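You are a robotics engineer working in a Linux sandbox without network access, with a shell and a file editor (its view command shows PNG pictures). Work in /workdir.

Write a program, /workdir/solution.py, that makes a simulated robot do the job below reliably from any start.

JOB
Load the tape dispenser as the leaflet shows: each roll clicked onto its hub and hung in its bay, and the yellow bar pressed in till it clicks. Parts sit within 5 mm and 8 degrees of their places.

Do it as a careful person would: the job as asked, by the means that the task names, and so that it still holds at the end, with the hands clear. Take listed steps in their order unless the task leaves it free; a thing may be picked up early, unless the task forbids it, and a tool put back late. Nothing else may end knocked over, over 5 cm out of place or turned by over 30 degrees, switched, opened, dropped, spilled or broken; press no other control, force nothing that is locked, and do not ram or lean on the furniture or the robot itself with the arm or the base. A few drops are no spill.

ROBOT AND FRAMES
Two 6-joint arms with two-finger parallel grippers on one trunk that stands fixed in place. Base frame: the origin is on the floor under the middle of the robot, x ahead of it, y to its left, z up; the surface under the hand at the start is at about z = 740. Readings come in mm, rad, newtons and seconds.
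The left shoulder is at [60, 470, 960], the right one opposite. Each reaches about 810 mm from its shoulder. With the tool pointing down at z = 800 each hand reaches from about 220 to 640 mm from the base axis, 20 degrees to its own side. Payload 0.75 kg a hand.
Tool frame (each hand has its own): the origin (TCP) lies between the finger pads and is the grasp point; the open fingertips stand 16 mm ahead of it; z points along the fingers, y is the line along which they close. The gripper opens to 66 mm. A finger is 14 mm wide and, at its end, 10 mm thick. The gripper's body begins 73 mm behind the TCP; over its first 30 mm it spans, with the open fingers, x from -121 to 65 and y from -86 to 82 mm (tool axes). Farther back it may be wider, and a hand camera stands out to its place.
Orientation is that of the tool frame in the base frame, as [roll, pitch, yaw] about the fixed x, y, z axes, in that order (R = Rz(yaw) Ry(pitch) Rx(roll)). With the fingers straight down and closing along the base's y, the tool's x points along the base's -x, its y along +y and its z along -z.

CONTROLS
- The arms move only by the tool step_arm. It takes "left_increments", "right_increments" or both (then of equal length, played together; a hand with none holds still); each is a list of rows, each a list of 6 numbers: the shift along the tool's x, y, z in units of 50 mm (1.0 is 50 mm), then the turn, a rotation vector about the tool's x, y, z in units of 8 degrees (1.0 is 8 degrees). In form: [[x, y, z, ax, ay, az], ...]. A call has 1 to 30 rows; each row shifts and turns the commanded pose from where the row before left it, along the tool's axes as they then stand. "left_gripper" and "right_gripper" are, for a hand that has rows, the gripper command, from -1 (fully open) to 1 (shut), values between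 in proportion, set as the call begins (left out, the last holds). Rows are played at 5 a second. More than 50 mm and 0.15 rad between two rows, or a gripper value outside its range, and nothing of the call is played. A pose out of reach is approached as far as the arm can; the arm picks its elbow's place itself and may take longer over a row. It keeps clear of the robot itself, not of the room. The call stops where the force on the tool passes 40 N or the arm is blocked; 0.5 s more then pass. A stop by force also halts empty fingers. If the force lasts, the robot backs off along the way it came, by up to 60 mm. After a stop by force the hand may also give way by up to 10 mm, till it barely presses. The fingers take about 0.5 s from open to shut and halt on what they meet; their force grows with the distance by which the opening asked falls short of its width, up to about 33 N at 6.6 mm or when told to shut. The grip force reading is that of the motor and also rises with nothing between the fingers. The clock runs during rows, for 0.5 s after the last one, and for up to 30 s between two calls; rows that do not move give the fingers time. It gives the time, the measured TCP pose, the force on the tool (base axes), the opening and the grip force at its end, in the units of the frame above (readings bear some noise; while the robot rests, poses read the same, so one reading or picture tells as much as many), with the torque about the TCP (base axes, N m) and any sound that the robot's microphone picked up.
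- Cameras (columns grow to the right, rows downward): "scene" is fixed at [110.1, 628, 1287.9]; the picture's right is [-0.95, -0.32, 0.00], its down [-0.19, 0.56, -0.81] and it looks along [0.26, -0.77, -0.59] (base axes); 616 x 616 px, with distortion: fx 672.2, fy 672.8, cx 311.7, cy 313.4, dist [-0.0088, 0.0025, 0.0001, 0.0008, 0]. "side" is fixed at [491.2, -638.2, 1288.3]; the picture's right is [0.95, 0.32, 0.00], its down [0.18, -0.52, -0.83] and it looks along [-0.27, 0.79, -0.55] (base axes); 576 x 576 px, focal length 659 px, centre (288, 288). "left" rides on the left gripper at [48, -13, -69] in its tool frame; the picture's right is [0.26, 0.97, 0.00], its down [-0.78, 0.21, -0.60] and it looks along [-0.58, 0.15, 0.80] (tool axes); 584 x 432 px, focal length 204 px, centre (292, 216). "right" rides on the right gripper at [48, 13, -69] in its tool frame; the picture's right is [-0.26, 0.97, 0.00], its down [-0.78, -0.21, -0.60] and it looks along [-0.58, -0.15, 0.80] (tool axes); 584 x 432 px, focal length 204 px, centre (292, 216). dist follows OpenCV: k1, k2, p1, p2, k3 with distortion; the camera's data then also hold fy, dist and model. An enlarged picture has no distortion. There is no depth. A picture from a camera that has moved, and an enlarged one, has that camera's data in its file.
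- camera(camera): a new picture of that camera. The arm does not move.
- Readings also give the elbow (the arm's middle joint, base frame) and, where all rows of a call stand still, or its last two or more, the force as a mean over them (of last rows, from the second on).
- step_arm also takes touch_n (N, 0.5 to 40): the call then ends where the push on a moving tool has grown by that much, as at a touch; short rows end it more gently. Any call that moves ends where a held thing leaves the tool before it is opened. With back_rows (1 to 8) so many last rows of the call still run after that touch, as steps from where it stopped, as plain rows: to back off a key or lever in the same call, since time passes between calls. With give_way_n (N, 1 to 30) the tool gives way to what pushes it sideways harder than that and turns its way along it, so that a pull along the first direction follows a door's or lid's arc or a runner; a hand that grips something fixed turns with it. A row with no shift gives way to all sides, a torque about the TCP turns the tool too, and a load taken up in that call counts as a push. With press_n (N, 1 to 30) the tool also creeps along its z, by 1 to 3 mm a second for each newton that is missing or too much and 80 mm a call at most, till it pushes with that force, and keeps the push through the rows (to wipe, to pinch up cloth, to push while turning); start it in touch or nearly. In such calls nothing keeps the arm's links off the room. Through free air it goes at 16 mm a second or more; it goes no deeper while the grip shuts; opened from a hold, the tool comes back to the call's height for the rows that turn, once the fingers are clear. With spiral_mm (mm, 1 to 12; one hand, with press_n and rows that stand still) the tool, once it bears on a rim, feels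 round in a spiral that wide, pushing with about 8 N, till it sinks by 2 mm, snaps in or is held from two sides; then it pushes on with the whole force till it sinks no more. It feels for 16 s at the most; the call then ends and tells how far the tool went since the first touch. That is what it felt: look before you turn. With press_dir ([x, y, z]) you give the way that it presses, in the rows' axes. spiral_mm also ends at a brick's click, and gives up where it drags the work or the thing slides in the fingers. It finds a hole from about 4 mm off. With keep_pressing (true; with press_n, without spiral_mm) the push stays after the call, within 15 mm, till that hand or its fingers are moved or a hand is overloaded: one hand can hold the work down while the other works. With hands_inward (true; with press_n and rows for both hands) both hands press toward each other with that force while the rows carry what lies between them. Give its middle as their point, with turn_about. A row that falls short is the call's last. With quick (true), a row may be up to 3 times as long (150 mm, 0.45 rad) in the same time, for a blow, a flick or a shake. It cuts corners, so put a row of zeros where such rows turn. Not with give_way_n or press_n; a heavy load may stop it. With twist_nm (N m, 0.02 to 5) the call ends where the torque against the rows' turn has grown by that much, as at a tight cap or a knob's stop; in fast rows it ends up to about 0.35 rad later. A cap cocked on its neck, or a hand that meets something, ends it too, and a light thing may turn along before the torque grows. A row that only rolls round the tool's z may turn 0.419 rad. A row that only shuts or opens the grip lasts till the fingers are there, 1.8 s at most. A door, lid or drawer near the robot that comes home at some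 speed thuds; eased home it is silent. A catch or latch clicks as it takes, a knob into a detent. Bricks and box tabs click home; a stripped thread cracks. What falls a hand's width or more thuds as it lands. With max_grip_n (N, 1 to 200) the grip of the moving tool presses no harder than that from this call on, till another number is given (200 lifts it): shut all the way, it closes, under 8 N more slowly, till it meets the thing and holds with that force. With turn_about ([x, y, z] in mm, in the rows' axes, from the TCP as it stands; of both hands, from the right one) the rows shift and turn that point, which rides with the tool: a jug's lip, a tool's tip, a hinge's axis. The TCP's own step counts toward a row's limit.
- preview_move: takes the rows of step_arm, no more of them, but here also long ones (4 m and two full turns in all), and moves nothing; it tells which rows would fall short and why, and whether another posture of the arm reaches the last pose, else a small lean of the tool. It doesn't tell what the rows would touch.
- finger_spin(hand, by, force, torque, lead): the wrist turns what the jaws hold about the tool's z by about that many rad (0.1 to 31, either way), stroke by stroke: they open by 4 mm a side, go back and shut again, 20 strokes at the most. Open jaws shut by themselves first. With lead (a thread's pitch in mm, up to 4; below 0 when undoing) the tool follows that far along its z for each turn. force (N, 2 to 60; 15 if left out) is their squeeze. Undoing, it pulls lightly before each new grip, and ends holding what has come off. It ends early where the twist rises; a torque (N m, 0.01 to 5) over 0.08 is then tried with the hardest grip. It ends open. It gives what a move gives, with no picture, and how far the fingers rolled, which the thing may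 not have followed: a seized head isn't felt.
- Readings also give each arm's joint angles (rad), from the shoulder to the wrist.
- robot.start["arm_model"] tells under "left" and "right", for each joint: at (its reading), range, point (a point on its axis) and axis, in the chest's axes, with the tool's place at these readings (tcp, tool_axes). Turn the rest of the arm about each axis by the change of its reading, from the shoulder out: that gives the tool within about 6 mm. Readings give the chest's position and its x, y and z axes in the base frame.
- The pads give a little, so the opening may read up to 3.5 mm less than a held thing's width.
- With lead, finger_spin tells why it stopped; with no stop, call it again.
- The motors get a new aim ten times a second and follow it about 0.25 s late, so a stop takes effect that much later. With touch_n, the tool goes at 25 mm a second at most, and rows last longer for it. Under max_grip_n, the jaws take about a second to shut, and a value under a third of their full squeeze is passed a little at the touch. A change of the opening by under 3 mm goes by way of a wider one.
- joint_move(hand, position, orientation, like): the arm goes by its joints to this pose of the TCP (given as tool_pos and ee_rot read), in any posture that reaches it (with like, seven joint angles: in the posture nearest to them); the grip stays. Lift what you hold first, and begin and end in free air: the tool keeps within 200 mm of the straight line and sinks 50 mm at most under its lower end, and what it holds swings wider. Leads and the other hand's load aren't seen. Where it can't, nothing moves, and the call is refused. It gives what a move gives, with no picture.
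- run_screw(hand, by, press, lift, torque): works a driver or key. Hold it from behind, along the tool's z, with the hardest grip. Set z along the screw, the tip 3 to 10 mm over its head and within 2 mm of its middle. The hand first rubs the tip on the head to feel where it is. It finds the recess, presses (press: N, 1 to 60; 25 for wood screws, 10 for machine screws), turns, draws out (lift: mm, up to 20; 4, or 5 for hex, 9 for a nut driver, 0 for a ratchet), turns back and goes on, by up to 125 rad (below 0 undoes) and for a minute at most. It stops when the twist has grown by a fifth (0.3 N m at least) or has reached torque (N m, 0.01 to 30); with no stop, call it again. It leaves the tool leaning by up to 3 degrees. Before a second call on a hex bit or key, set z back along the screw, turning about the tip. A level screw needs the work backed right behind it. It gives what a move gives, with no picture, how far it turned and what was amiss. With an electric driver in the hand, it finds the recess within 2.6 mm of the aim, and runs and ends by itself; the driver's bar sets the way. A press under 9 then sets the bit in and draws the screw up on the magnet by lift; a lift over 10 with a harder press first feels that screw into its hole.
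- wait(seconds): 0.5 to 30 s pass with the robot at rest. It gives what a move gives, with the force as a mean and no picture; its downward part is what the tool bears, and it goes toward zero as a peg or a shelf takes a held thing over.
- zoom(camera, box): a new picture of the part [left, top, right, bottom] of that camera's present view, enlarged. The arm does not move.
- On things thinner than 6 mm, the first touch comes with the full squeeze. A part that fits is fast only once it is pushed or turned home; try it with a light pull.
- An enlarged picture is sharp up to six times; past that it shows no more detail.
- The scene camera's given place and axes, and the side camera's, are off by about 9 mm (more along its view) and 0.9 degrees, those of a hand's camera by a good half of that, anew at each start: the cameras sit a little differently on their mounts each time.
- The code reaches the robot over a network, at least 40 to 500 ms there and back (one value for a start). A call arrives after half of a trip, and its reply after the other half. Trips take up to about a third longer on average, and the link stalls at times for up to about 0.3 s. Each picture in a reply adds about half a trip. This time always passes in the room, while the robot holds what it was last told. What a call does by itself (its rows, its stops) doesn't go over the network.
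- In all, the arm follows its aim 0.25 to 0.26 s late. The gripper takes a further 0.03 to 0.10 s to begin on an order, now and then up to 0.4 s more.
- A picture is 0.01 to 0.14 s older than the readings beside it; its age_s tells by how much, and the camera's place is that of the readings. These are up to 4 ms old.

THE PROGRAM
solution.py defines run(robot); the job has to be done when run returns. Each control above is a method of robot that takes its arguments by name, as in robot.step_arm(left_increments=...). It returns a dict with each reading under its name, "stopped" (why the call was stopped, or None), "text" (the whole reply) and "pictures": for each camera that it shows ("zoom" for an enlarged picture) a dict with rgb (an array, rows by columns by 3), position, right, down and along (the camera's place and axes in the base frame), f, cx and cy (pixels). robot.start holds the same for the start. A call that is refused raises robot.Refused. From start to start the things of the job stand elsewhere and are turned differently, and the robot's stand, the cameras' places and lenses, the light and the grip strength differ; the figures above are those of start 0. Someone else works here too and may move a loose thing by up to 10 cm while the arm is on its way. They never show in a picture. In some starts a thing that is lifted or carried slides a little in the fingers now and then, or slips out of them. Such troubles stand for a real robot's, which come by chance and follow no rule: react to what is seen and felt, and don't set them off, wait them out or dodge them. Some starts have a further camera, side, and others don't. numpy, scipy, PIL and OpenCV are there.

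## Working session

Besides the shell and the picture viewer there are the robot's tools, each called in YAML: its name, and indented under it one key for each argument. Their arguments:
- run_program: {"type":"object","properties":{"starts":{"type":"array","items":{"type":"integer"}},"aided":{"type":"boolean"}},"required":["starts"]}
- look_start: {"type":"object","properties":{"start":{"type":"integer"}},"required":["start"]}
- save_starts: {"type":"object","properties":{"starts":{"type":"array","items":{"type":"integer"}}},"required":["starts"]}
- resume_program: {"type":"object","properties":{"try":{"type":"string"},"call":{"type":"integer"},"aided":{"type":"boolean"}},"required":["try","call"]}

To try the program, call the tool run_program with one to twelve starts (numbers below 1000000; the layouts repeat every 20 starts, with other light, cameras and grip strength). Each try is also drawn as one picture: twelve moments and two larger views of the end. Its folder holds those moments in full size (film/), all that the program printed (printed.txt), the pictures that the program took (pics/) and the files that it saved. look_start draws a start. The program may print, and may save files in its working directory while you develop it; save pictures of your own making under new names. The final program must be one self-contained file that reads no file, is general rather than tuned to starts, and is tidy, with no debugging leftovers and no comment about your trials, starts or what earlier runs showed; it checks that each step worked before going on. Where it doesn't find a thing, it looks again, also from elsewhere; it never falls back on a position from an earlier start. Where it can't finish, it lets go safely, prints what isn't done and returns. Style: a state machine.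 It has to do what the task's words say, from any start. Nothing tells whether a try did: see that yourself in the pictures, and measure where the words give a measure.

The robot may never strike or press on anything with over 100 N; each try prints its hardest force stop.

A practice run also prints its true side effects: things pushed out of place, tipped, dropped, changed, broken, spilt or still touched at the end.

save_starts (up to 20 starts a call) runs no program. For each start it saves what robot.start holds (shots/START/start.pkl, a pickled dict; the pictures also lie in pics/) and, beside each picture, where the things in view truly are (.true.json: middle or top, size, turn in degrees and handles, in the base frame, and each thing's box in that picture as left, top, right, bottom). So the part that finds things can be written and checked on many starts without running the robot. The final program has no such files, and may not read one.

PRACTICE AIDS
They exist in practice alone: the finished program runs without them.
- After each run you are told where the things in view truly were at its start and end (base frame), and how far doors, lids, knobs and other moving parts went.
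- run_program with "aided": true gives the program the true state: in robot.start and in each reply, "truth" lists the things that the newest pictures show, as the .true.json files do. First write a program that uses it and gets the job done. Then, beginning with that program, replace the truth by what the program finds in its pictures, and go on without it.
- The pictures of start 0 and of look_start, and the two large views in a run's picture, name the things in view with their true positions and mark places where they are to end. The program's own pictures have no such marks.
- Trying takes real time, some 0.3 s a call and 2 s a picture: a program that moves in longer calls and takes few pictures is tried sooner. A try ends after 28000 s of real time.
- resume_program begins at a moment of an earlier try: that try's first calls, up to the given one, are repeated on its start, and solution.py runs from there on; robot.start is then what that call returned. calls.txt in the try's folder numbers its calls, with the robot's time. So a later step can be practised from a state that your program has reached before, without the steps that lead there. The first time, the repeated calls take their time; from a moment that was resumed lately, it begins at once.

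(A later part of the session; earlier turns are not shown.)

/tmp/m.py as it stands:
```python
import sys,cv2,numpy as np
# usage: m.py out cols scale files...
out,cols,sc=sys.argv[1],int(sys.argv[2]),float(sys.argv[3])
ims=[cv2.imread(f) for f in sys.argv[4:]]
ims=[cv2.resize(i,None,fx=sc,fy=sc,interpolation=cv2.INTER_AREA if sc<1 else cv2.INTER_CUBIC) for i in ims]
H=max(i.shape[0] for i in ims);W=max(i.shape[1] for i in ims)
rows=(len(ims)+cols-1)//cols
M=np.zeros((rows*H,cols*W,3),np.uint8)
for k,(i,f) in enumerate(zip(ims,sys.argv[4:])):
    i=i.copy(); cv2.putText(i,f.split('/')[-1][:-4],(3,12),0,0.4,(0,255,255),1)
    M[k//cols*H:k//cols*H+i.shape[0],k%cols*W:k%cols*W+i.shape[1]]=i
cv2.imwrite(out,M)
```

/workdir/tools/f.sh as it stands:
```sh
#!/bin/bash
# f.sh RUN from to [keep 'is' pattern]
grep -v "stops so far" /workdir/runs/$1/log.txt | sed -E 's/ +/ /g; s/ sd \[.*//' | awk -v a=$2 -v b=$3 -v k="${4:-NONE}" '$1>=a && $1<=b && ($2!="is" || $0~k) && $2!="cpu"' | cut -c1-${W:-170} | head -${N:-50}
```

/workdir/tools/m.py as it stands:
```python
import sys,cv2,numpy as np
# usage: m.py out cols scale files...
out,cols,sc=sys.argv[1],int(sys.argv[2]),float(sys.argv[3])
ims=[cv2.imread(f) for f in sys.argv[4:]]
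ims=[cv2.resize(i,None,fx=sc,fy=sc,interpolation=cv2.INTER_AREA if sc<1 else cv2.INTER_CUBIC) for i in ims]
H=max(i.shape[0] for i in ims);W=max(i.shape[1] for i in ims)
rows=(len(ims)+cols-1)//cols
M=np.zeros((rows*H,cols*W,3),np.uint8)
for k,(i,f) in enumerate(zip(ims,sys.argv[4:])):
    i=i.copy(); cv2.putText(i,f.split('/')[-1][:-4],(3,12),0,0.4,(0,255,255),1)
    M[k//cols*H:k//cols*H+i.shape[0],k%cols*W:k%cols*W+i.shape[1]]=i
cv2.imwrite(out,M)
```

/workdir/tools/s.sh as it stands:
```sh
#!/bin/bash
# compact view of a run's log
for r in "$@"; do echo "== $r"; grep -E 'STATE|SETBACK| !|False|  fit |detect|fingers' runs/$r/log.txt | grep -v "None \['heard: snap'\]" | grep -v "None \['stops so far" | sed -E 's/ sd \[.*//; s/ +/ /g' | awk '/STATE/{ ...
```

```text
truly, at the start (base frame, mm): tape dispenser middle [484.0, 166.0, 785.0], turned -95.0 degrees; narrow hub middle [565.0, 300.0, 793.0], turned -90.0 degrees; wide hub middle [565.0, 20.0, 799.0], turned -90.0 degrees; double-sided tape roll middle [430.0, 311.0, 752.0], turned -92.0 degrees; kraft tape roll middle [437.0, 15.0, 758.0], turned -86.0 degrees; tape rest bar middle [602.0, 160.0, 753.0], turned -90.0 degrees; kraft snack box left lid corner flap middle [304.0, -172.0, 743.0], turned to -0.0 degrees (shut 90.0, open 0.0); kraft snack box lid lip middle [395.0, -172.0, 744.0], turned to 12.0 degrees (shut 90.0, open 0.0); kraft snack box left lid tongue middle [303.0, -208.0, 744.0], turned to -0.0 degrees (shut 36.0, open 0.0); kraft snack box right lid corner flap middle [486.0, -172.0, 743.0], turned to -0.0 degrees (shut 90.0, open 0.0); kraft snack box left lid skirt middle [306.0, -245.0, 743.0], turned to 12.0 degrees (shut 90.0, open 0.0); kraft snack box lid middle [395.0, -245.0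, 740.0], turned to -0.0 degrees (shut 90.0, open 0.0); kraft snack box right lid tongue middle [487.0, -208.0, 744.0], turned to -0.0 degrees (shut 36.0, open 0.0); kraft snack box right lid skirt middle [485.0, -245.0, 743.0], turned to 12.0 degrees (shut 90.0, open 0.0); kraft snack box back wall middle [395.0, -336.0, 740.0], turned to -0.0 degrees (shut 90.0, open 0.0); kraft snack box left back corner flap middle [311.0, -340.0, 740.0], turned to 0.0 degrees (shut 90.0, open 0.0)
truly, at the end (base frame, mm): tape dispenser middle [484.0, 166.0, 785.0], turned -95.0 degrees; narrow hub middle [506.0, 201.0, 812.0], turned 175.0 degrees; wide hub middle [499.0, 134.0, 812.0], turned -6.0 degrees; double-sided tape roll middle [506.0, 200.0, 812.0], turned 175.0 degrees; kraft tape roll middle [499.0, 135.0, 812.0], turned -6.0 degrees; tape rest bar middle [420.0, 172.0, 807.0], turned -95.0 degrees; strawberry drink middle [412.0, 429.0, 782.0], turned -20.0 degrees; mango drink middle [412.0, 497.0, 782.0], turned -90.0 degrees; kraft snack box left back tongue middle [280.0, -386.0, 750.0], turned to -0.0 degrees (shut 65.0, open 0.0); kraft snack box left wall middle [297.0, -425.0, 747.0], turned to 12.0 degrees (shut 90.0, open 0.0); mango drink middle [482.0, 429.0, 782.0], turned -20.0 degrees; kraft snack box left front tongue middle [280.0, -464.0, 750.0], turned to -0.0 degrees (shut 65.0, open 0.0); kraft snack box middle [395.0, -425.0, 740.0], turned 0.0 degrees; kraft snack box left back corner flap middle [311.0, -340.0, 740.0], turned to 0.0 degrees (shut 90.0, open 0.0); kraft snack box back wall middle [395.0, -336.0, 740.0], turned to -0.0 degrees (shut 90.0, open 0.0); strawberry drink middle [482.0, 497.0, 782.0], turned -55.0 degrees
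truly, parts that move: kraft snack box left lid corner flap turns from 90 (shut) to 0 (open) degrees: -0 at the start, -0 to -0 on the way, -0 at the end; kraft snack box lid lip turns from 90 (shut) to 0 (open) degrees: 12 at the start, 12 to 12 on the way, 12 at the end; kraft snack box left lid tongue turns from 36 (shut) to 0 (open) degrees: -0 at the start, -0 to -0 on the way, -0 at the end; kraft snack box right lid corner flap turns from 90 (shut) to 0 (open) degrees: -0 at the start, -0 to -0 on the way, -0 at the end; kraft snack box left lid skirt turns from 90 (shut) to 0 (open) degrees: 12 at the start, 12 to 12 on the way, 12 at the end; kraft snack box lid turns from 90 (shut) to 0 (open) degrees: -0 at the start, -0 to -0 on the way, -0 at the end; kraft snack box right lid tongue turns from 36 (shut) to 0 (open) degrees: -0 at the start, -0 to -0 on the way, -0 at the end; kraft snack box right lid skirt turns from 90 (shut) to 0 (open) degrees: 12 at the start, 12 to 12 on the way, 12 at the end
The dispenser is loaded.

start 62: the program ran to its end; ended at 596 s after 335 calls; force stops 0; side effects: none; picture: runs/038_start62/film.png
truly, at the start (base frame, mm): tape dispenser middle [377.0, 64.0, 785.0], turned -87.0 degrees; narrow hub middle [465.0, 200.0, 793.0], turned -90.0 degrees; wide hub middle [465.0, -80.0, 799.0], turned -90.0 degrees; double-sided tape roll middle [351.0, 226.0, 752.0], turned -81.0 degrees; kraft tape roll middle [336.0, -86.0, 758.0], turned -173.0 degrees; tape rest bar middle [500.0, 71.0, 753.0], turned -86.0 degrees; strawberry drink middle [312.0, 329.0, 782.0], turned -20.0 degrees; mango drink middle [382.0, 329.0, 782.0], turned -20.0 degrees; kraft snack box right lid corner flap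 middle [386.0, -272.0, 743.0], turned to -0.0 degrees (shut 90.0, open 0.0); kraft snack box lid lip middle [295.0, -272.0, 744.0], turned to 12.0 degrees (shut 90.0, open 0.0); kraft snack box right lid tongue middle [387.0, -308.0, 744.0], turned to -0.0 degrees (shut 36.0, open 0.0); kraft snack box right lid skirt middle [385.0, -345.0, 743.0], turned to 12.0 degrees (shut 90.0, open 0.0); kraft snack box lid middle [295.0, -345.0, 740.0], turned to -0.0 degrees (shut 90.0, open 0.0); mango drink middle [312.0, 397.0, 782.0], turned -90.0 degrees; kraft snack box left lid corner flap middle [204.0, -272.0, 743.0], turned to -0.0 degrees (shut 90.0, open 0.0); strawberry drink middle [382.0, 397.0, 782.0], turned -55.0 degrees
truly, at the end (base frame, mm): tape dispenser middle [377.0, 64.0, 785.0], turned -87.0 degrees; narrow hub middle [393.0, 100.0, 812.0], turned -178.0 degrees; wide hub middle [396.0, 33.0, 812.0], turned 2.0 degrees; double-sided tape roll middle [393.0, 99.0, 812.0], turned -178.0 degrees; kraft tape roll middle [396.0, 34.0, 812.0], turned 2.0 degrees; tape rest bar middle [313.0, 61.0, 807.0], turned -88.0 degrees; mango drink middle [312.0, 397.0, 782.0], turned -90.0 degrees; strawberry drink middle [382.0, 397.0, 782.0], turned -55.0 degrees; strawberry drink middle [312.0, 465.0, 782.0], turned -90.0 degrees; mango drink middle [382.0, 465.0, 782.0], turned -55.0 degrees; strawberry drink middle [312.0, 329.0, 782.0], turned -20.0 degrees; mango drink middle [382.0, 329.0, 782.0], turned -20.0 degrees; mango drink middle [452.0, 397.0, 782.0], turned 15.0 degrees; strawberry drink middle [452.0, 465.0, 782.0], turned 15.0 degrees; kraft snack box back wall middle [295.0, -436.0, 740.0], turned to -0.0 degrees (shut 90.0, open 0.0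); kraft snack box right back corner flap middle [380.0, -440.0, 740.0], turned to 0.0 degrees (shut 90.0, open 0.0)
truly, parts that move: kraft snack box right lid corner flap turns from 90 (shut) to 0 (open) degrees: -0 at the start, -0 to -0 on the way, -0 at the end; kraft snack box lid lip turns from 90 (shut) to 0 (open) degrees: 12 at the start, 12 to 12 on the way, 12 at the end; kraft snack box right lid tongue turns from 36 (shut) to 0 (open) degrees: -0 at the start, -0 to -0 on the way, -0 at the end; kraft snack box right lid skirt turns from 90 (shut) to 0 (open) degrees: 12 at the start, 12 to 12 on the way, 12 at the end; kraft snack box lid turns from 90 (shut) to 0 (open) degrees: -0 at the start, -0 to -0 on the way, -0 at the end; kraft snack box left lid corner flap turns from 90 (shut) to 0 (open) degrees: -0 at the start, -0 to -0 on the way, -0 at the end; kraft snack box back wall turns from 90 (shut) to 0 (open) degrees: -0 at the start, -0 to -0 on the way, -0 at the end; kraft snack box right back corner flap turns from 90 (shut) to 0 (open) degrees: 0 at the start, 0 to 0 on the way, 0 at the end
The dispenser is loaded.

start 63: the program ran to its end; ended at 1337 s after 760 calls; force stops 0; side effects: none; picture: runs/038_start63/film.png
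truly, at the start (base frame, mm): tape dispenser middle [323.0, 69.0, 785.0], turned -178.0 degrees; narrow hub middle [465.0, 200.0, 793.0], turned -90.0 degrees; wide hub middle [465.0, -80.0, 799.0], turned -90.0 degrees; double-sided tape roll middle [334.0, 225.0, 752.0], turned -90.0 degrees; kraft tape roll middle [351.0, -86.0, 758.0], turned -89.0 degrees; tape rest bar middle [455.0, 50.0, 753.0], turned -75.0 degrees; strawberry drink middle [312.0, 329.0, 782.0], turned -20.0 degrees; mango drink middle [382.0, 329.0, 782.0], turned -20.0 degrees; mango drink middle [312.0, 397.0, 782.0], turned -90.0 degrees; strawberry drink middle [382.0, 397.0, 782.0], turned -55.0 degrees; kraft snack box lid lip middle [295.0, -272.0, 744.0], turned to 12.0 degrees (shut 90.0, open 0.0); kraft snack box left lid corner flap middle [204.0, -272.0, 743.0], turned to -0.0 degrees (shut 90.0, open 0.0); mango drink middle [452.0, 397.0, 782.0], turned 15.0 degrees; leaflet middle [621.0, 60.0, 873.0], turned -90.0 degrees; kraft snack box right lid corner flap middle [386.0, -272.0, 743.0], turned to -0.0 degrees (shut 90.0, open 0.0); kraft snack box left lid tongue middle [203.0, -308.0, 744.0], turned to -0.0 degrees (shut 36.0, open 0.0)
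truly, at the end (base frame, mm): tape dispenser middle [323.0, 69.0, 785.0], turned -178.0 degrees; narrow hub middle [360.0, 52.0, 812.0], turned -88.0 degrees; wide hub middle [292.0, 49.0, 812.0], turned 92.0 degrees; double-sided tape roll middle [359.0, 52.0, 812.0], turned 92.0 degrees; kraft tape roll middle [294.0, 49.0, 812.0], turned 92.0 degrees; tape rest bar middle [320.0, 133.0, 807.0], turned 2.0 degrees; mango drink middle [312.0, 397.0, 782.0], turned -90.0 degrees; strawberry drink middle [382.0, 397.0, 782.0], turned -55.0 degrees; strawberry drink middle [312.0, 465.0, 782.0], turned -90.0 degrees; strawberry drink middle [312.0, 329.0, 782.0], turned -20.0 degrees; mango drink middle [382.0, 465.0, 782.0], turned -55.0 degrees; mango drink middle [382.0, 329.0, 782.0], turned -20.0 degrees; mango drink middle [452.0, 397.0, 782.0], turned 15.0 degrees; strawberry drink middle [452.0, 465.0, 782.0], turned 15.0 degrees; kraft snack box right lid skirt middle [385.0, -345.0, 743.0], turned to 12.0 degrees (shut 90.0, open 0.0); kraft snack box right back corner flap middle [380.0, -440.0, 740.0], turned to 0.0 degrees (shut 90.0, open 0.0)
truly, parts that move: kraft snack box lid lip turns from 90 (shut) to 0 (open) degrees: 12 at the start, 12 to 12 on the way, 12 at the end; kraft snack box left lid corner flap turns from 90 (shut) to 0 (open) degrees: -0 at the start, -0 to -0 on the way, -0 at the end; kraft snack box right lid corner flap turns from 90 (shut) to 0 (open) degrees: -0 at the start, -0 to -0 on the way, -0 at the end; kraft snack box left lid tongue turns from 36 (shut) to 0 (open) degrees: -0 at the start, -0 to -0 on the way, -0 at the end; kraft snack box back wall turns from 90 (shut) to 0 (open) degrees: -0 at the start, -0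 to -0 on the way, -0 at the end; kraft snack box right lid skirt turns from 90 (shut) to 0 (open) degrees: 12 at the start, 12 to 12 on the way, 12 at the end; kraft snack box right back corner flap turns from 90 (shut) to 0 (open) degrees: 0 at the start, 0 to 0 on the way, 0 at the end; kraft snack box lid turns from 90 (shut) to 0 (open) degrees: -0 at the start, -0 to -0 on the way, -0 at the end
Setback: the narrow hub is not where it was.
Setback: the narrow hub is not where it was.
Setback: the narrow hub is not where it was.
Setback: the narrow hub is not where it was.
Setback: the narrow hub is not where it was.
Setback: the narrow hub is not where it was.
Setback: the narrow hub is not where it was.
The dispenser is loaded.

start 64: the program ran to its end; ended at 792 s after 383 calls; force stops 0; side effects: none; picture: runs/038_start64/film.png
truly, at the start (base frame, mm): tape dispenser middle [419.0, 106.0, 785.0], turned -82.0 degrees; narrow hub middle [515.0, 250.0, 793.0], turned -90.0 degrees; wide hub middle [515.0, -30.0, 799.0], turned -90.0 degrees; double-sided tape roll middle [399.0, 259.0, 752.0], turned 2.0 degrees; kraft tape roll middle [382.0, -63.0, 758.0], turned -180.0 degrees; tape rest bar middle [537.0, 95.0, 753.0], turned -90.0 degrees; mango drink middle [432.0, 379.0, 782.0], turned -20.0 degrees; strawberry drink middle [362.0, 379.0, 782.0], turned -20.0 degrees; kraft snack box lid lip middle [345.0, -222.0, 744.0], turned to 12.0 degrees (shut 90.0, open 0.0); kraft snack box left lid corner flap middle [254.0, -222.0, 743.0], turned to -0.0 degrees (shut 90.0, open 0.0); strawberry drink middle [432.0, 447.0, 782.0], turned -55.0 degrees; mango drink middle [362.0, 447.0, 782.0], turned -90.0 degrees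; kraft snack box right lid corner flap middle [436.0, -222.0, 743.0], turned to -0.0 degrees (shut 90.0, open 0.0); kraft snack box left lid tongue middle [253.0, -258.0, 744.0], turned to -0.0 degrees (shut 36.0, open 0.0); mango drink middle [502.0, 447.0, 782.0], turned 15.0 degrees; kraft snack box right lid tongue middle [437.0, -258.0, 744.0], turned to -0.0 degrees (shut 36.0, open 0.0)
truly, at the end (base frame, mm): tape dispenser middle [419.0, 106.0, 785.0], turned -82.0 degrees; narrow hub middle [432.0, 144.0, 812.0], turned 7.0 degrees; wide hub middle [441.0, 77.0, 812.0], turned 8.0 degrees; double-sided tape roll middle [432.0, 143.0, 812.0], turned -173.0 degrees; kraft tape roll middle [441.0, 78.0, 812.0], turned -172.0 degrees; tape rest bar middle [356.0, 98.0, 807.0], turned -83.0 degrees; strawberry drink middle [362.0, 379.0, 782.0], turned -20.0 degrees; mango drink middle [362.0, 447.0, 782.0], turned -90.0 degrees; mango drink middle [432.0, 379.0, 782.0], turned -20.0 degrees; strawberry drink middle [432.0, 447.0, 782.0], turned -55.0 degrees; strawberry drink middle [362.0, 515.0, 782.0], turned -90.0 degrees; kraft snack box back wall middle [345.0, -386.0, 740.0], turned to -0.0 degrees (shut 90.0, open 0.0); mango drink middle [432.0, 515.0, 782.0], turned -55.0 degrees; kraft snack box middle [345.0, -475.0, 740.0], turned 0.0 degrees; kraft snack box left back corner flap middle [261.0, -390.0, 740.0], turned to 0.0 degrees (shut 90.0, open 0.0); kraft snack box left back tongue middle [229.0, -436.0, 750.0], turned to -0.0 degrees (shut 65.0, open 0.0)
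truly, parts that move: kraft snack box lid lip turns from 90 (shut) to 0 (open) degrees: 12 at the start, 12 to 12 on the way, 12 at the end; kraft snack box left lid corner flap turns from 90 (shut) to 0 (open) degrees: -0 at the start, -0 to -0 on the way, -0 at the end; kraft snack box right lid corner flap turns from 90 (shut) to 0 (open) degrees: -0 at the start, -0 to -0 on the way, -0 at the end; kraft snack box left lid tongue turns from 36 (shut) to 0 (open) degrees: -0 at the start, -0 to -0 on the way, -0 at the end; kraft snack box right lid tongue turns from 36 (shut) to 0 (open) degrees: -0 at the start, -0 to -0 on the way, -0 at the end; kraft snack box back wall turns from 90 (shut) to 0 (open) degrees: -0 at the start, -0 to -0 on the way, -0 at the end; kraft snack box left back corner flap turns from 90 (shut) to 0 (open) degrees: 0 at the start, 0 to 0 on the way, 0 at the end; kraft snack box left back tongue turns from 65 (shut) to 0 (open) degrees: -0 at the start, -0 to -0 on the way, -0 at the end
Setback: the white reel slipped from the left hand.
The dispenser is loaded.

start 65: the program ran to its end; ended at 877 s after 401 calls; force stops 0; side effects: none; picture: runs/038_start65/film.png
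truly, at the start (base frame, mm): tape dispenser middle [481.0, 51.0, 785.0], turned -89.0 degrees; narrow hub middle [565.0, 200.0, 793.0], turned -90.0 degrees; wide hub middle [565.0, -80.0, 799.0], turned -90.0 degrees; double-sided tape roll middle [436.0, 203.0, 752.0], turned -81.0 degrees; kraft tape roll middle [408.0, -97.0, 758.0], turned 80.0 degrees; tape rest bar middle [592.0, 58.0, 753.0], turned -94.0 degrees; strawberry drink middle [412.0, 329.0, 782.0], turned -20.0 degrees; mango drink middle [482.0, 329.0, 782.0], turned -20.0 degrees; mango drink middle [412.0, 397.0, 782.0], turned -90.0 degrees; strawberry drink middle [482.0, 397.0, 782.0], turned -55.0 degrees; kraft snack box left lid corner flap middle [304.0, -272.0, 743.0], turned to -0.0 degrees (shut 90.0, open 0.0); kraft snack box left lid tongue middle [303.0, -308.0, 744.0], turned to -0.0 degrees (shut 36.0, open 0.0); kraft snack box lid lip middle [395.0, -272.0, 744.0], turned to 12.0 degrees (shut 90.0, open 0.0); strawberry drink middle [412.0, 465.0, 782.0], turned -90.0 degrees; mango drink middle [552.0, 397.0, 782.0], turned 15.0 degrees; kraft snack box left lid skirt middle [306.0, -346.0, 743.0], turned to 12.0 degrees (shut 90.0, open 0.0)
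truly, at the end (base frame, mm): tape dispenser middle [481.0, 51.0, 785.0], turned -89.0 degrees; narrow hub middle [498.0, 89.0, 812.0], turned -179.0 degrees; wide hub middle [500.0, 20.0, 812.0], turned 1.0 degrees; double-sided tape roll middle [498.0, 87.0, 812.0], turned -179.0 degrees; kraft tape roll middle [500.0, 21.0, 812.0], turned 1.0 degrees; tape rest bar middle [417.0, 50.0, 807.0], turned -89.0 degrees; mango drink middle [412.0, 397.0, 782.0], turned -90.0 degrees; strawberry drink middle [412.0, 465.0, 782.0], turned -90.0 degrees; strawberry drink middle [412.0, 329.0, 782.0], turned -20.0 degrees; strawberry drink middle [482.0, 397.0, 782.0], turned -55.0 degrees; kraft snack box left lid skirt middle [306.0, -346.0, 743.0], turned to 12.0 degrees (shut 90.0, open 0.0); kraft snack box left back corner flap middle [311.0, -440.0, 740.0], turned to 0.0 degrees (shut 90.0, open 0.0); mango drink middle [482.0, 465.0, 782.0], turned -55.0 degrees; kraft snack box left back tongue middle [279.0, -486.0, 750.0], turned to -0.0 degrees (shut 65.0, open 0.0); mango drink middle [482.0, 329.0, 782.0], turned -20.0 degrees; kraft snack box back wall middle [395.0, -436.0, 740.0], turned to -0.0 degrees (shut 90.0, open 0.0)
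truly, parts that move: kraft snack box left lid corner flap turns from 90 (shut) to 0 (open) degrees: -0 at the start, -0 to -0 on the way, -0 at the end; kraft snack box left lid tongue turns from 36 (shut) to 0 (open) degrees: -0 at the start, -0 to -0 on the way, -0 at the end; kraft snack box lid lip turns from 90 (shut) to 0 (open) degrees: 12 at the start, 12 to 12 on the way, 12 at the end; kraft snack box left lid skirt turns from 90 (shut) to 0 (open) degrees: 12 at the start, 12 to 12 on the way, 12 at the end; kraft snack box left back corner flap turns from 90 (shut) to 0 (open) degrees: 0 at the start, 0 to 0 on the way, 0 at the end; kraft snack box left back tongue turns from 65 (shut) to 0 (open) degrees: -0 at the start, -0 to -0 on the way, -0 at the end; kraft snack box back wall turns from 90 (shut) to 0 (open) degrees: -0 at the start, -0 to -0 on the way, -0 at the end; kraft snack box lid turns from 90 (shut) to 0 (open) degrees: -0 at the start, -0 to -0 on the way, -0 at the end
Setback: the white roll is not where it was.
The dispenser is loaded.

start 66: the program ran to its end; ended at 808 s after 428 calls; force stops 0; side effects: none; picture: runs/038_start66/film.png
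truly, at the start (base frame, mm): tape dispenser middle [485.0, -39.0, 785.0], turned -91.0 degrees; narrow hub middle [565.0, 100.0, 793.0], turned -90.0 degrees; wide hub middle [565.0, -180.0, 799.0], turned -90.0 degrees; double-sided tape roll middle [434.0, 120.0, 752.0], turned -76.0 degrees; kraft tape roll middle [394.0, -211.0, 758.0], turned 80.0 degrees; tape rest bar middle [598.0, -45.0, 753.0], turned -91.0 degrees; strawberry drink middle [412.0, 229.0, 782.0], turned -20.0 degrees; mango drink middle [482.0, 229.0, 782.0], turned -20.0 degrees; kraft snack box lid lip middle [395.0, -372.0, 744.0], turned to 12.0 degrees (shut 90.0, open 0.0); kraft snack box left lid corner flap middle [304.0, -372.0, 743.0], turned to -0.0 degrees (shut 90.0, open 0.0); mango drink middle [412.0, 297.0, 782.0], turned -90.0 degrees; kraft snack box left lid tongue middle [303.0, -408.0, 744.0], turned to -0.0 degrees (shut 36.0, open 0.0); kraft snack box right lid corner flap middle [486.0, -372.0, 743.0], turned to -0.0 degrees (shut 90.0, open 0.0); kraft snack box left lid skirt middle [306.0, -446.0, 743.0], turned to 12.0 degrees (shut 90.0, open 0.0); kraft snack box lid middle [395.0, -445.0, 740.0], turned to -0.0 degrees (shut 90.0, open 0.0); kraft snack box right lid tongue middle [487.0, -408.0, 744.0], turned to -0.0 degrees (shut 36.0, open 0.0)
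truly, at the end (base frame, mm): tape dispenser middle [444.0, -34.0, 785.0], turned -91.0 degrees; narrow hub middle [463.0, 3.0, 812.0], turned -2.0 degrees; wide hub middle [461.0, -64.0, 812.0], turned -1.0 degrees; double-sided tape roll middle [463.0, 1.0, 812.0], turned 178.0 degrees; kraft tape roll middle [461.0, -62.0, 812.0], turned 179.0 degrees; tape rest bar middle [380.0, -32.0, 807.0], turned -92.0 degrees; strawberry drink middle [412.0, 365.0, 782.0], turned -90.0 degrees; mango drink middle [412.0, 297.0, 782.0], turned -90.0 degrees; kraft snack box left lid tongue middle [303.0, -408.0, 744.0], turned to -0.0 degrees (shut 36.0, open 0.0); kraft snack box left lid corner flap middle [304.0, -372.0, 743.0], turned to -0.0 degrees (shut 90.0, open 0.0); kraft snack box left lid skirt middle [306.0, -446.0, 743.0], turned to 12.0 degrees (shut 90.0, open 0.0); kraft snack box lid lip middle [395.0, -372.0, 744.0], turned to 12.0 degrees (shut 90.0, open 0.0); mango drink middle [482.0, 365.0, 782.0], turned -55.0 degrees; kraft snack box lid middle [395.0, -445.0, 740.0], turned to -0.0 degrees (shut 90.0, open 0.0); strawberry drink middle [482.0, 297.0, 782.0], turned -55.0 degrees; strawberry drink middle [412.0, 229.0, 782.0], turned -20.0 degrees
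truly, parts that move: kraft snack box lid lip turns from 90 (shut) to 0 (open) degrees: 12 at the start, 12 to 12 on the way, 12 at the end; kraft snack box left lid corner flap turns from 90 (shut) to 0 (open) degrees: -0 at the start, -0 to -0 on the way, -0 at the end; kraft snack box left lid tongue turns from 36 (shut) to 0 (open) degrees: -0 at the start, -0 to -0 on the way, -0 at the end; kraft snack box right lid corner flap turns from 90 (shut) to 0 (open) degrees: -0 at the start, -0 to -0 on the way, -0 at the end; kraft snack box left lid skirt turns from 90 (shut) to 0 (open) degrees: 12 at the start, 12 to 12 on the way, 12 at the end; kraft snack box lid turns from 90 (shut) to 0 (open) degrees: -0 at the start, -0 to -0 on the way, -0 at the end; kraft snack box right lid tongue turns from 36 (shut) to 0 (open) degrees: -0 at the start, -0 to -0 on the way, -0 at the end; kraft snack box left back corner flap turns from 90 (shut) to 0 (open) degrees: 0 at the start, 0 to 0 on the way, 0 at the end
Setback: the white roll is not where it was.
The dispenser is loaded.

start 67: the program ran to its end; ended at 727 s after 392 calls; force stops 0; side effects: none; picture: runs/038_start67/film.png
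truly, at the start (base frame, mm): tape dispenser middle [430.0, 98.0, 785.0], turned -91.0 degrees; narrow hub middle [515.0, 250.0, 793.0], turned -90.0 degrees; wide hub middle [515.0, -30.0, 799.0], turned -90.0 degrees; double-sided tape roll middle [403.0, 269.0, 752.0], turned -88.0 degrees; kraft tape roll middle [390.0, -54.0, 758.0], turned -83.0 degrees; tape rest bar middle [541.0, 107.0, 753.0], turned -88.0 degrees; kraft snack box lid lip middle [345.0, -222.0, 744.0], turned to 12.0 degrees (shut 90.0, open 0.0); strawberry drink middle [362.0, 379.0, 782.0], turned -20.0 degrees; kraft snack box left lid corner flap middle [254.0, -222.0, 743.0], turned to -0.0 degrees (shut 90.0, open 0.0); mango drink middle [432.0, 379.0, 782.0], turned -20.0 degrees; kraft snack box right lid corner flap middle [436.0, -222.0, 743.0], turned to -0.0 degrees (shut 90.0, open 0.0); kraft snack box left lid tongue middle [253.0, -258.0, 744.0], turned to -0.0 degrees (shut 36.0, open 0.0); kraft snack box right lid tongue middle [437.0, -258.0, 744.0], turned to -0.0 degrees (shut 36.0, open 0.0); kraft snack box lid middle [345.0, -295.0, 740.0], turned to -0.0 degrees (shut 90.0, open 0.0); kraft snack box left lid skirt middle [256.0, -295.0, 743.0], turned to 12.0 degrees (shut 90.0, open 0.0); leaflet middle [671.0, 110.0, 873.0], turned -90.0 degrees
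truly, at the end (base frame, mm): tape dispenser middle [430.0, 98.0, 785.0], turned -91.0 degrees; narrow hub middle [449.0, 133.0, 812.0], turned 179.0 degrees; wide hub middle [447.0, 65.0, 812.0], turned -2.0 degrees; double-sided tape roll middle [449.0, 132.0, 812.0], turned 179.0 degrees; kraft tape roll middle [447.0, 66.0, 812.0], turned -2.0 degrees; tape rest bar middle [366.0, 99.0, 807.0], turned -91.0 degrees; strawberry drink middle [362.0, 379.0, 782.0], turned -20.0 degrees; mango drink middle [362.0, 447.0, 782.0], turned -90.0 degrees; mango drink middle [432.0, 379.0, 782.0], turned -20.0 degrees; strawberry drink middle [432.0, 447.0, 782.0], turned -55.0 degrees; strawberry drink middle [362.0, 515.0, 782.0], turned -90.0 degrees; mango drink middle [432.0, 515.0, 782.0], turned -55.0 degrees; kraft snack box back wall middle [345.0, -386.0, 740.0], turned to -0.0 degrees (shut 90.0, open 0.0); mango drink middle [502.0, 447.0, 782.0], turned 15.0 degrees; kraft snack box middle [345.0, -475.0, 740.0], turned 0.0 degrees; kraft snack box left back corner flap middle [261.0, -390.0, 740.0], turned to 0.0 degrees (shut 90.0, open 0.0)
truly, parts that move: kraft snack box lid lip turns from 90 (shut) to 0 (open) degrees: 12 at the start, 12 to 12 on the way, 12 at the end; kraft snack box left lid corner flap turns from 90 (shut) to 0 (open) degrees: -0 at the start, -0 to -0 on the way, -0 at the end; kraft snack box right lid corner flap turns from 90 (shut) to 0 (open) degrees: -0 at the start, -0 to -0 on the way, -0 at the end; kraft snack box left lid tongue turns from 36 (shut) to 0 (open) degrees: -0 at the start, -0 to -0 on the way, -0 at the end; kraft snack box right lid tongue turns from 36 (shut) to 0 (open) degrees: -0 at the start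, -0 to -0 on the way, -0 at the end; kraft snack box lid turns from 90 (shut) to 0 (open) degrees: -0 at the start, -0 to -0 on the way, -0 at the end; kraft snack box left lid skirt turns from 90 (shut) to 0 (open) degrees: 12 at the start, 12 to 12 on the way, 12 at the end; kraft snack box back wall turns from 90 (shut) to 0 (open) degrees: -0 at the start, -0 to -0 on the way, -0 at the end
Setback: the kraft roll is not where it was.
The dispenser is loaded.

start 68: the program ran to its end; ended at 735 s after 365 calls; force stops 0; side effects: none; picture: runs/038_start68/film.png
truly, at the start (base frame, mm): tape dispenser middle [404.0, 3.0, 785.0], turned -97.0 degrees; narrow hub middle [515.0, 150.0, 793.0], turned -90.0 degrees; wide hub middle [515.0, -130.0, 799.0], turned -90.0 degrees; double-sided tape roll middle [362.0, 158.0, 752.0], turned -179.0 degrees; kraft tape roll middle [357.0, -166.0, 758.0], turned 141.0 degrees; tape rest bar middle [531.0, 23.0, 753.0], turned -79.0 degrees; kraft snack box right lid corner flap middle [436.0, -322.0, 743.0], turned to -0.0 degrees (shut 90.0, open 0.0); kraft snack box right lid tongue middle [437.0, -358.0, 744.0], turned to -0.0 degrees (shut 36.0, open 0.0); kraft snack box lid lip middle [345.0, -322.0, 744.0], turned to 12.0 degrees (shut 90.0, open 0.0); kraft snack box right lid skirt middle [434.0, -396.0, 743.0], turned to 12.0 degrees (shut 90.0, open 0.0); kraft snack box lid middle [345.0, -395.0, 740.0], turned to -0.0 degrees (shut 90.0, open 0.0); kraft snack box left lid corner flap middle [254.0, -322.0, 743.0], turned to -0.0 degrees (shut 90.0, open 0.0); kraft snack box left lid tongue middle [253.0, -358.0, 744.0], turned to -0.0 degrees (shut 36.0, open 0.0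); kraft snack box left lid skirt middle [256.0, -396.0, 743.0], turned to 12.0 degrees (shut 90.0, open 0.0); strawberry drink middle [362.0, 279.0, 782.0], turned -20.0 degrees; kraft snack box right back corner flap middle [429.0, -490.0, 740.0], turned to 0.0 degrees (shut 90.0, open 0.0)
truly, at the end (base frame, mm): tape dispenser middle [383.0, -34.0, 785.0], turned -97.0 degrees; narrow hub middle [404.0, 1.0, 812.0], turned 173.0 degrees; wide hub middle [397.0, -67.0, 812.0], turned -7.0 degrees; double-sided tape roll middle [404.0, -1.0, 812.0], turned 173.0 degrees; kraft tape roll middle [397.0, -65.0, 812.0], turned 173.0 degrees; tape rest bar middle [319.0, -27.0, 807.0], turned -97.0 degrees; strawberry drink middle [362.0, 415.0, 782.0], turned -90.0 degrees; mango drink middle [362.0, 347.0, 782.0], turned -90.0 degrees; mango drink middle [432.0, 415.0, 782.0], turned -55.0 degrees; strawberry drink middle [432.0, 347.0, 782.0], turned -55.0 degrees; strawberry drink middle [362.0, 279.0, 782.0], turned -20.0 degrees; kraft snack box lid middle [345.0, -395.0, 740.0], turned to -0.0 degrees (shut 90.0, open 0.0); mango drink middle [432.0, 279.0, 782.0], turned -20.0 degrees; kraft snack box lid lip middle [345.0, -322.0, 744.0], turned to 12.0 degrees (shut 90.0, open 0.0); kraft snack box left lid skirt middle [256.0, -396.0, 743.0], turned to 12.0 degrees (shut 90.0, open 0.0); strawberry drink middle [502.0, 415.0, 782.0], turned 15.0 degrees
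truly, parts that move: kraft snack box right lid corner flap turns from 90 (shut) to 0 (open) degrees: -0 at the start, -0 to -0 on the way, -0 at the end; kraft snack box right lid tongue turns from 36 (shut) to 0 (open) degrees: -0 at the start, -0 to -0 on the way, -0 at the end; kraft snack box lid lip turns from 90 (shut) to 0 (open) degrees: 12 at the start, 12 to 12 on the way, 12 at the end; kraft snack box right lid skirt turns from 90 (shut) to 0 (open) degrees: 12 at the start, 12 to 12 on the way, 12 at the end; kraft snack box lid turns from 90 (shut) to 0 (open) degrees: -0 at the start, -0 to -0 on the way, -0 at the end; kraft snack box left lid corner flap turns from 90 (shut) to 0 (open) degrees: -0 at the start, -0 to -0 on the way, -0 at the end; kraft snack box left lid tongue turns from 36 (shut) to 0 (open) degrees: -0 at the start, -0 to -0 on the way, -0 at the end; kraft snack box left lid skirt turns from 90 (shut) to 0 (open) degrees: 12 at the start, 12 to 12 on the way, 12 at the end
Setback: the dispenser is not where it was.
The dispenser is loaded.

start 69: the program ran to its end; ended at 690 s after 372 calls; force stops 0; side effects: none; picture: runs/038_start69/film.png
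truly, at the start (base frame, mm): tape dispenser middle [380.0, 11.0, 785.0], turned -97.0 degrees; narrow hub middle [465.0, 150.0, 793.0], turned -90.0 degrees; wide hub middle [465.0, -130.0, 799.0], turned -90.0 degrees; double-sided tape roll middle [341.0, 170.0, 752.0], turned -8.0 degrees; kraft tape roll middle [318.0, -151.0, 758.0], turned 40.0 degrees; tape rest bar middle [497.0, 15.0, 753.0], turned -91.0 degrees; kraft snack box right lid corner flap middle [386.0, -322.0, 743.0], turned to -0.0 degrees (shut 90.0, open 0.0); kraft snack box lid lip middle [295.0, -322.0, 744.0], turned to 12.0 degrees (shut 90.0, open 0.0); mango drink middle [382.0, 279.0, 782.0], turned -20.0 degrees; strawberry drink middle [312.0, 279.0, 782.0], turned -20.0 degrees; leaflet middle [626.0, 10.0, 873.0], turned -91.0 degrees; kraft snack box right lid tongue middle [387.0, -358.0, 744.0], turned to -0.0 degrees (shut 36.0, open 0.0); kraft snack box right lid skirt middle [385.0, -395.0, 743.0], turned to 12.0 degrees (shut 90.0, open 0.0); kraft snack box left lid corner flap middle [204.0, -322.0, 743.0], turned to -0.0 degrees (shut 90.0, open 0.0); kraft snack box lid middle [295.0, -395.0, 740.0], turned to -0.0 degrees (shut 90.0, open 0.0); kraft snack box left lid tongue middle [203.0, -358.0, 744.0], turned to -0.0 degrees (shut 36.0, open 0.0)
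truly, at the end (base frame, mm): tape dispenser middle [380.0, 11.0, 785.0], turned -97.0 degrees; narrow hub middle [402.0, 45.0, 812.0], turned 172.0 degrees; wide hub middle [394.0, -23.0, 812.0], turned -7.0 degrees; double-sided tape roll middle [402.0, 44.0, 812.0], turned 172.0 degrees; kraft tape roll middle [394.0, -21.0, 812.0], turned 173.0 degrees; tape rest bar middle [316.0, 19.0, 807.0], turned -97.0 degrees; strawberry drink middle [312.0, 415.0, 782.0], turned -90.0 degrees; mango drink middle [382.0, 415.0, 782.0], turned -55.0 degrees; mango drink middle [312.0, 347.0, 782.0], turned -90.0 degrees; strawberry drink middle [382.0, 347.0, 782.0], turned -55.0 degrees; strawberry drink middle [452.0, 415.0, 782.0], turned 15.0 degrees; strawberry drink middle [312.0, 279.0, 782.0], turned -20.0 degrees; mango drink middle [452.0, 347.0, 782.0], turned 15.0 degrees; mango drink middle [382.0, 279.0, 782.0], turned -20.0 degrees; kraft snack box right lid skirt middle [385.0, -395.0, 743.0], turned to 12.0 degrees (shut 90.0, open 0.0); kraft snack box right lid tongue middle [387.0, -358.0, 744.0], turned to -0.0 degrees (shut 36.0, open 0.0)
truly, parts that move: kraft snack box right lid corner flap turns from 90 (shut) to 0 (open) degrees: -0 at the start, -0 to -0 on the way, -0 at the end; kraft snack box lid lip turns from 90 (shut) to 0 (open) degrees: 12 at the start, 12 to 12 on the way, 12 at the end; kraft snack box right lid tongue turns from 36 (shut) to 0 (open) degrees: -0 at the start, -0 to -0 on the way, -0 at the end; kraft snack box right lid skirt turns from 90 (shut) to 0 (open) degrees: 12 at the start, 12 to 12 on the way, 12 at the end; kraft snack box left lid corner flap turns from 90 (shut) to 0 (open) degrees: -0 at the start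, -0 to -0 on the way, -0 at the end; kraft snack box lid turns from 90 (shut) to 0 (open) degrees: -0 at the start, -0 to -0 on the way, -0 at the end; kraft snack box left lid tongue turns from 36 (shut) to 0 (open) degrees: -0 at the start, -0 to -0 on the way, -0 at the end; kraft snack box back wall turns from 90 (shut) to 0 (open) degrees: -0 at the start, -0 to -0 on the way, -0 at the end
Setback: the white roll is not where it was.
The dispenser is loaded.
```

```bash
cd /workdir; for s in 63 64 65 66 67 69; do N=90 tools/s.sh 038_start$s | awk 'NR==1||NR>17' | grep -v ' fit e' | cut -c1-190; done
```

```text
== 038_start63
19 detect l white roll False 
22:survey 
29 detect r white roll False 
32:survey 
42 detect l white roll False 
45:survey 
54 detect r white roll True [328.1 225.8 752. ] [-0. 0. 0.]
56:examine 
62 examine l white roll False 
69:pick 89:set_bar 112:pick 
128:set_roll 
142 track l narrow hub False e0.54 c0.23 sh0.26 [ 0. -0.9 1.2 -0.4 0.1 0.1]
142 SETBACK set_roll the narrow hub is not where it was
142:recover 147:survey 158:set_roll 
173 track l narrow hub False e0.54 c0.18 sh0.28 [ 0.1 -0.6 0.6 -0.5 0.3 0. ]
173 SETBACK set_roll the narrow hub is not where it was
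173:recover 178:survey 189:set_roll 
204 track l narrow hub False e0.58 c0.16 sh0.25 [-2.7 -2.1 3.2 0.2 1.2 0.1]
204 SETBACK set_roll the narrow hub is not where it was
204:recover 209:survey 219:put_down 232:recover 238:survey 
244 detect r narrow hub False 
248:survey 
254 detect l narrow hub False 
258:survey 267:examine 
273 examine l white roll False 
280:pick 
298:set_roll 
312 track l narrow hub False e0.56 c0.16 sh0.27 [-1.4 -0.8 1.4 -0.3 0.4 0. ]
312 SETBACK set_roll the narrow hub is not where it was
312:recover 317:survey 328:set_roll 
343 track l narrow hub False e0.54 c0.14 sh0.27 [-1.6 -0.1 1.2 -0.2 0.2 0.1]
343 SETBACK set_roll the narrow hub is not where it was

== 038_start64
11:survey 22:pick 38:set_bar 60:pick 77:set_roll 97:press_roll 115:pick 
127 SETBACK pick the white reel slipped from the left hand
127:recover 132:survey 
139 detect l white reel True [512.4 240.7 793. ] [ 0.1 0. -0.1]
142:examine 
146:pick 162:hand_over 184:hand_over 207:hang_reel 243:pick 261:set_roll 282:press_roll 300:pick 316:hand_over 335:hang_reel 372:finish 372:survey 381:finish 

== 038_start65
17 detect l narrow hub True [561.7 202.2 793. ] [0. 0.1 0.1]
20:pick 36:set_bar 
52 ! step_arm None ['heard: pop']
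58:press_bar 76:pick 
84 track l white roll False e0.37 c0.41 sh0.46 [ 11.5 33.7 13.2 -18.8 4.6 0.1]
84 SETBACK pick the white roll is not where it was
84:recover 89:survey 
95 track l white roll False e0.10 c0.10 sh1.00 [-13.8 -10.5 -10. -21.7 25.1 0. ]
98 detect l white roll True [453.2 259.3 752. ] [ 0.1 -0.1 70.2]
101:examine 
105:pick 121:set_roll 148:press_roll 166:pick 183:hand_over 203:hand_over 225:hang_reel 259:pick 277:set_roll 298:press_roll 316:pick 332:hand_over 
332 ! refused joint_move it found no way there; nothing moved
352:hang_reel 389:finish 389:survey 398:finish 

== 038_start66
17 detect l narrow hub True [563.9 103.4 793. ] [0. 0. 0.]
20:pick 20:make_room 51:pick 71:set_bar 120:pick 
130 track l white roll False e0.82 c0.74 sh0.47 [49.6 22. 0.5 -0.4 -0.5 0.4]
130 SETBACK pick the white roll is not where it was
130:recover 135:survey 144:examine 
149:pick 166:set_roll 190:press_roll 208:pick 224:hand_over 244:hang_reel 282:pick 298:set_roll 320:press_roll 336:pick 355:hand_over 375:hang_reel 
378 ! refused joint_move it found no way there; nothing moved
416:finish 416:survey 425:finish 

== 038_start67
11:survey 22:pick 38:set_bar 65:pick 83:set_roll 104:press_roll 122:pick 138:hand_over 159:hand_over 182:hang_reel 217:pick 
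227 track r kraft roll False e0.36 c0.35 sh0.71 [ 19.6 -21.8 4.8 4.1 13.9 0.1]
227 SETBACK pick the kraft roll is not where it was
227:recover 232:survey 
241 track l kraft roll False e0.41 c0.20 sh1.00 [ 32.7 -26.3 -21.8 14.1 12.2 0. ]
244 detect l kraft roll True [435.9 -76.1 758. ] [ 0. 0. 119.6]
245:examine 
252:pick 267:set_roll 288:press_roll 306:pick 324:hand_over 343:hang_reel 381:finish 381:survey 390:finish 

== 038_start69
11:survey 22:pick 40:set_bar 63:pick 
71 track l white roll False e0.30 c0.42 sh0.48 [ 22.9 -23.6 2.9 -3.7 14.7 -0. ]
71 SETBACK pick the white roll is not where it was
71:recover 76:survey 
82 track l white roll False e0.82 c0.61 sh0.97 [ 40.8 -29.9 -1.3 0.1 0.1 -0. ]
85 detect l white roll True [377.5 135.6 752. ] [ 0. 0. -62.]
86 detect l kraft roll False 
87:survey 96:examine 
103:pick 121:set_roll 141:press_roll 159:pick 175:hand_over 194:hang_reel 231:pick 247:set_roll 270:press_roll 288:pick 304:hand_over 323:hang_reel 361:finish 361:survey 370:finish 
```

```bash
cd /workdir && N=70 W=200 tools/f.sh 038_start63 128 147 'narrow hub|white roll' | grep -v ' fit'; N=200 tools/s.sh 038_start63 | tail -32 | grep -v ' fit e' | cut -c1-190; python tools/m.py /tmp/m.png 2 1.0 runs/038_start63/ov/019.jpg runs/038_start63/ov/062.jpg runs/038_start63/ov/135.jpg runs/038_start63/ov/142.jpg
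```

```text
128 track l white roll True e0.81 c0.60 sh0.64 [-0.4 -0. 0.1 -0.2 -0.2 0.1]
128 plan 1.00 [0.34]
128 STATE set_roll
128 plan 1.00 [0.34]
131 travel l 3 calls [-0.68, 0.54, 1.35, 0.04, 1.29, 0.04] miss [ 0.6 6. -0.8 -0.2 -4.4 -2.9] tool [439.6 167.7 891.5]
132 track l narrow hub True e0.69 c0.35 sh0.59 [ 0.7 -0.7 0.6 0.1 0.2 0.1]
132 track l white roll True e0.82 c0.53 sh0.64 [ 0. -0. -0. 0. -0. 0.1]
133 step l [ 0.1 -0.4 -14.4] miss [-2.4 1.6 -1.6 0.1 0.1 -0.2] F [ 1.5 -1.1 1.5] 10.2
134 step l [ 2.5 -2. -12.8] miss [-0.4 0.7 -0.6 0.1 0.1 -0. ] F [-1.3 2.3 1.3] 10.2
135 track l narrow hub True e0.72 c0.26 sh0.48 [-0.6 0.1 0.1 -0.2 0.7 -0. ]
135 track l white roll True e0.81 c0.55 sh0.63 [ 0. -0. -0.1 0. 0. 0. ]
136 step l [ 0.2 -0.4 -18.4] miss [ 0.1 -0.3 -1.7 0.2 0.2 -0. ] F [ 0.1 -0.6 0.6] 10.2
137 step l [-0.1 0.3 -3.3] miss [-1.2 0.3 -1.7 -0.1 0. 0. ] F [ 3.1 -2. -0.1] 10.2
138 step l [ 1.2 -0.3 -1.8] miss [-0.4 0.1 0.4 -0. -0.1 -0.1] F [-6.3 4.4 0.1] 10.2
139 step l [ 0.4 -0.1 -3.9] miss [-0.6 0.5 0.2 0.1 0.2 -0. ] F [-4.5 3. 1.8] 10.2
140 step l [ 0.6 -0.5 -3.7] miss [ 0.5 -0.2 -0.1 0. -0. -0.1] F [ 0. -0.1 1.2] 10.2
141 step l [-0.5 0.2 -3.4] miss [ 0.9 -0.5 1.6 -0.1 -0.2 -0.1] F [ 1.2 -1.7 1.1] 10.2
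142 track l narrow hub False e0.54 c0.23 sh0.26 [ 0. -0.9 1.2 -0.4 0.1 0.1]
142 SETBACK set_roll the narrow hub is not where it was
142 is narrow hub None [465.6 201.9 793.1] [-0.1 0.1 0. ] truth None
142 is white roll left [466.6 201.3 807.7] [-0.3 -0.1 19.5] truth None
142 STATE recover
143 grip r 66.3 -> 66.3
144 step l [ 0. 0. 16.7] miss [-0.3 0.2 -4.1 0.3 0.4 0. ] F [-0.4 0.1 -4.2] 10.2
145 step l [ 0.3 -0.2 20.8] miss [-1. 0.9 -0.5 0.1 0.1 0. ] F [ 0.1 0.4 -4.2] 10.2
146 step l [ 1. -0.9 17.2] miss [-0. 0.1 -1.1 0.2 0.1 -0. ] F [-0.3 0.6 -3.5] 10.2
147 step l [ 0. -0.1 17.8] miss [ 0.2 -0.3 0.7 -0.1 -0.1 -0.1] F [ 0.3 -0.2 -3.6] 10.2
147 is narrow hub None [465.6 201.9 793.1] [-0.1 0.1 0. ] truth None
147 is white roll left [466.3 201.5 874. ] [-0.2 -0. 19.5] truth None
147 STATE survey
483 track l narrow hub False e0.63 c0.18 sh0.24 [-1. -4.6 3.4 -0.5 1.2 0. ]
483 SETBACK set_roll the narrow hub is not where it was
483:recover 488:survey 499:set_roll 
520:press_roll 
538:pick 
554:hand_over 573:hang_reel 
576 ! refused joint_move it found no way there; nothing moved
618:pick 635:set_roll 657:press_roll 673:pick 692:hand_over 712:hang_reel 
748:finish 748:survey 757:finish 
```

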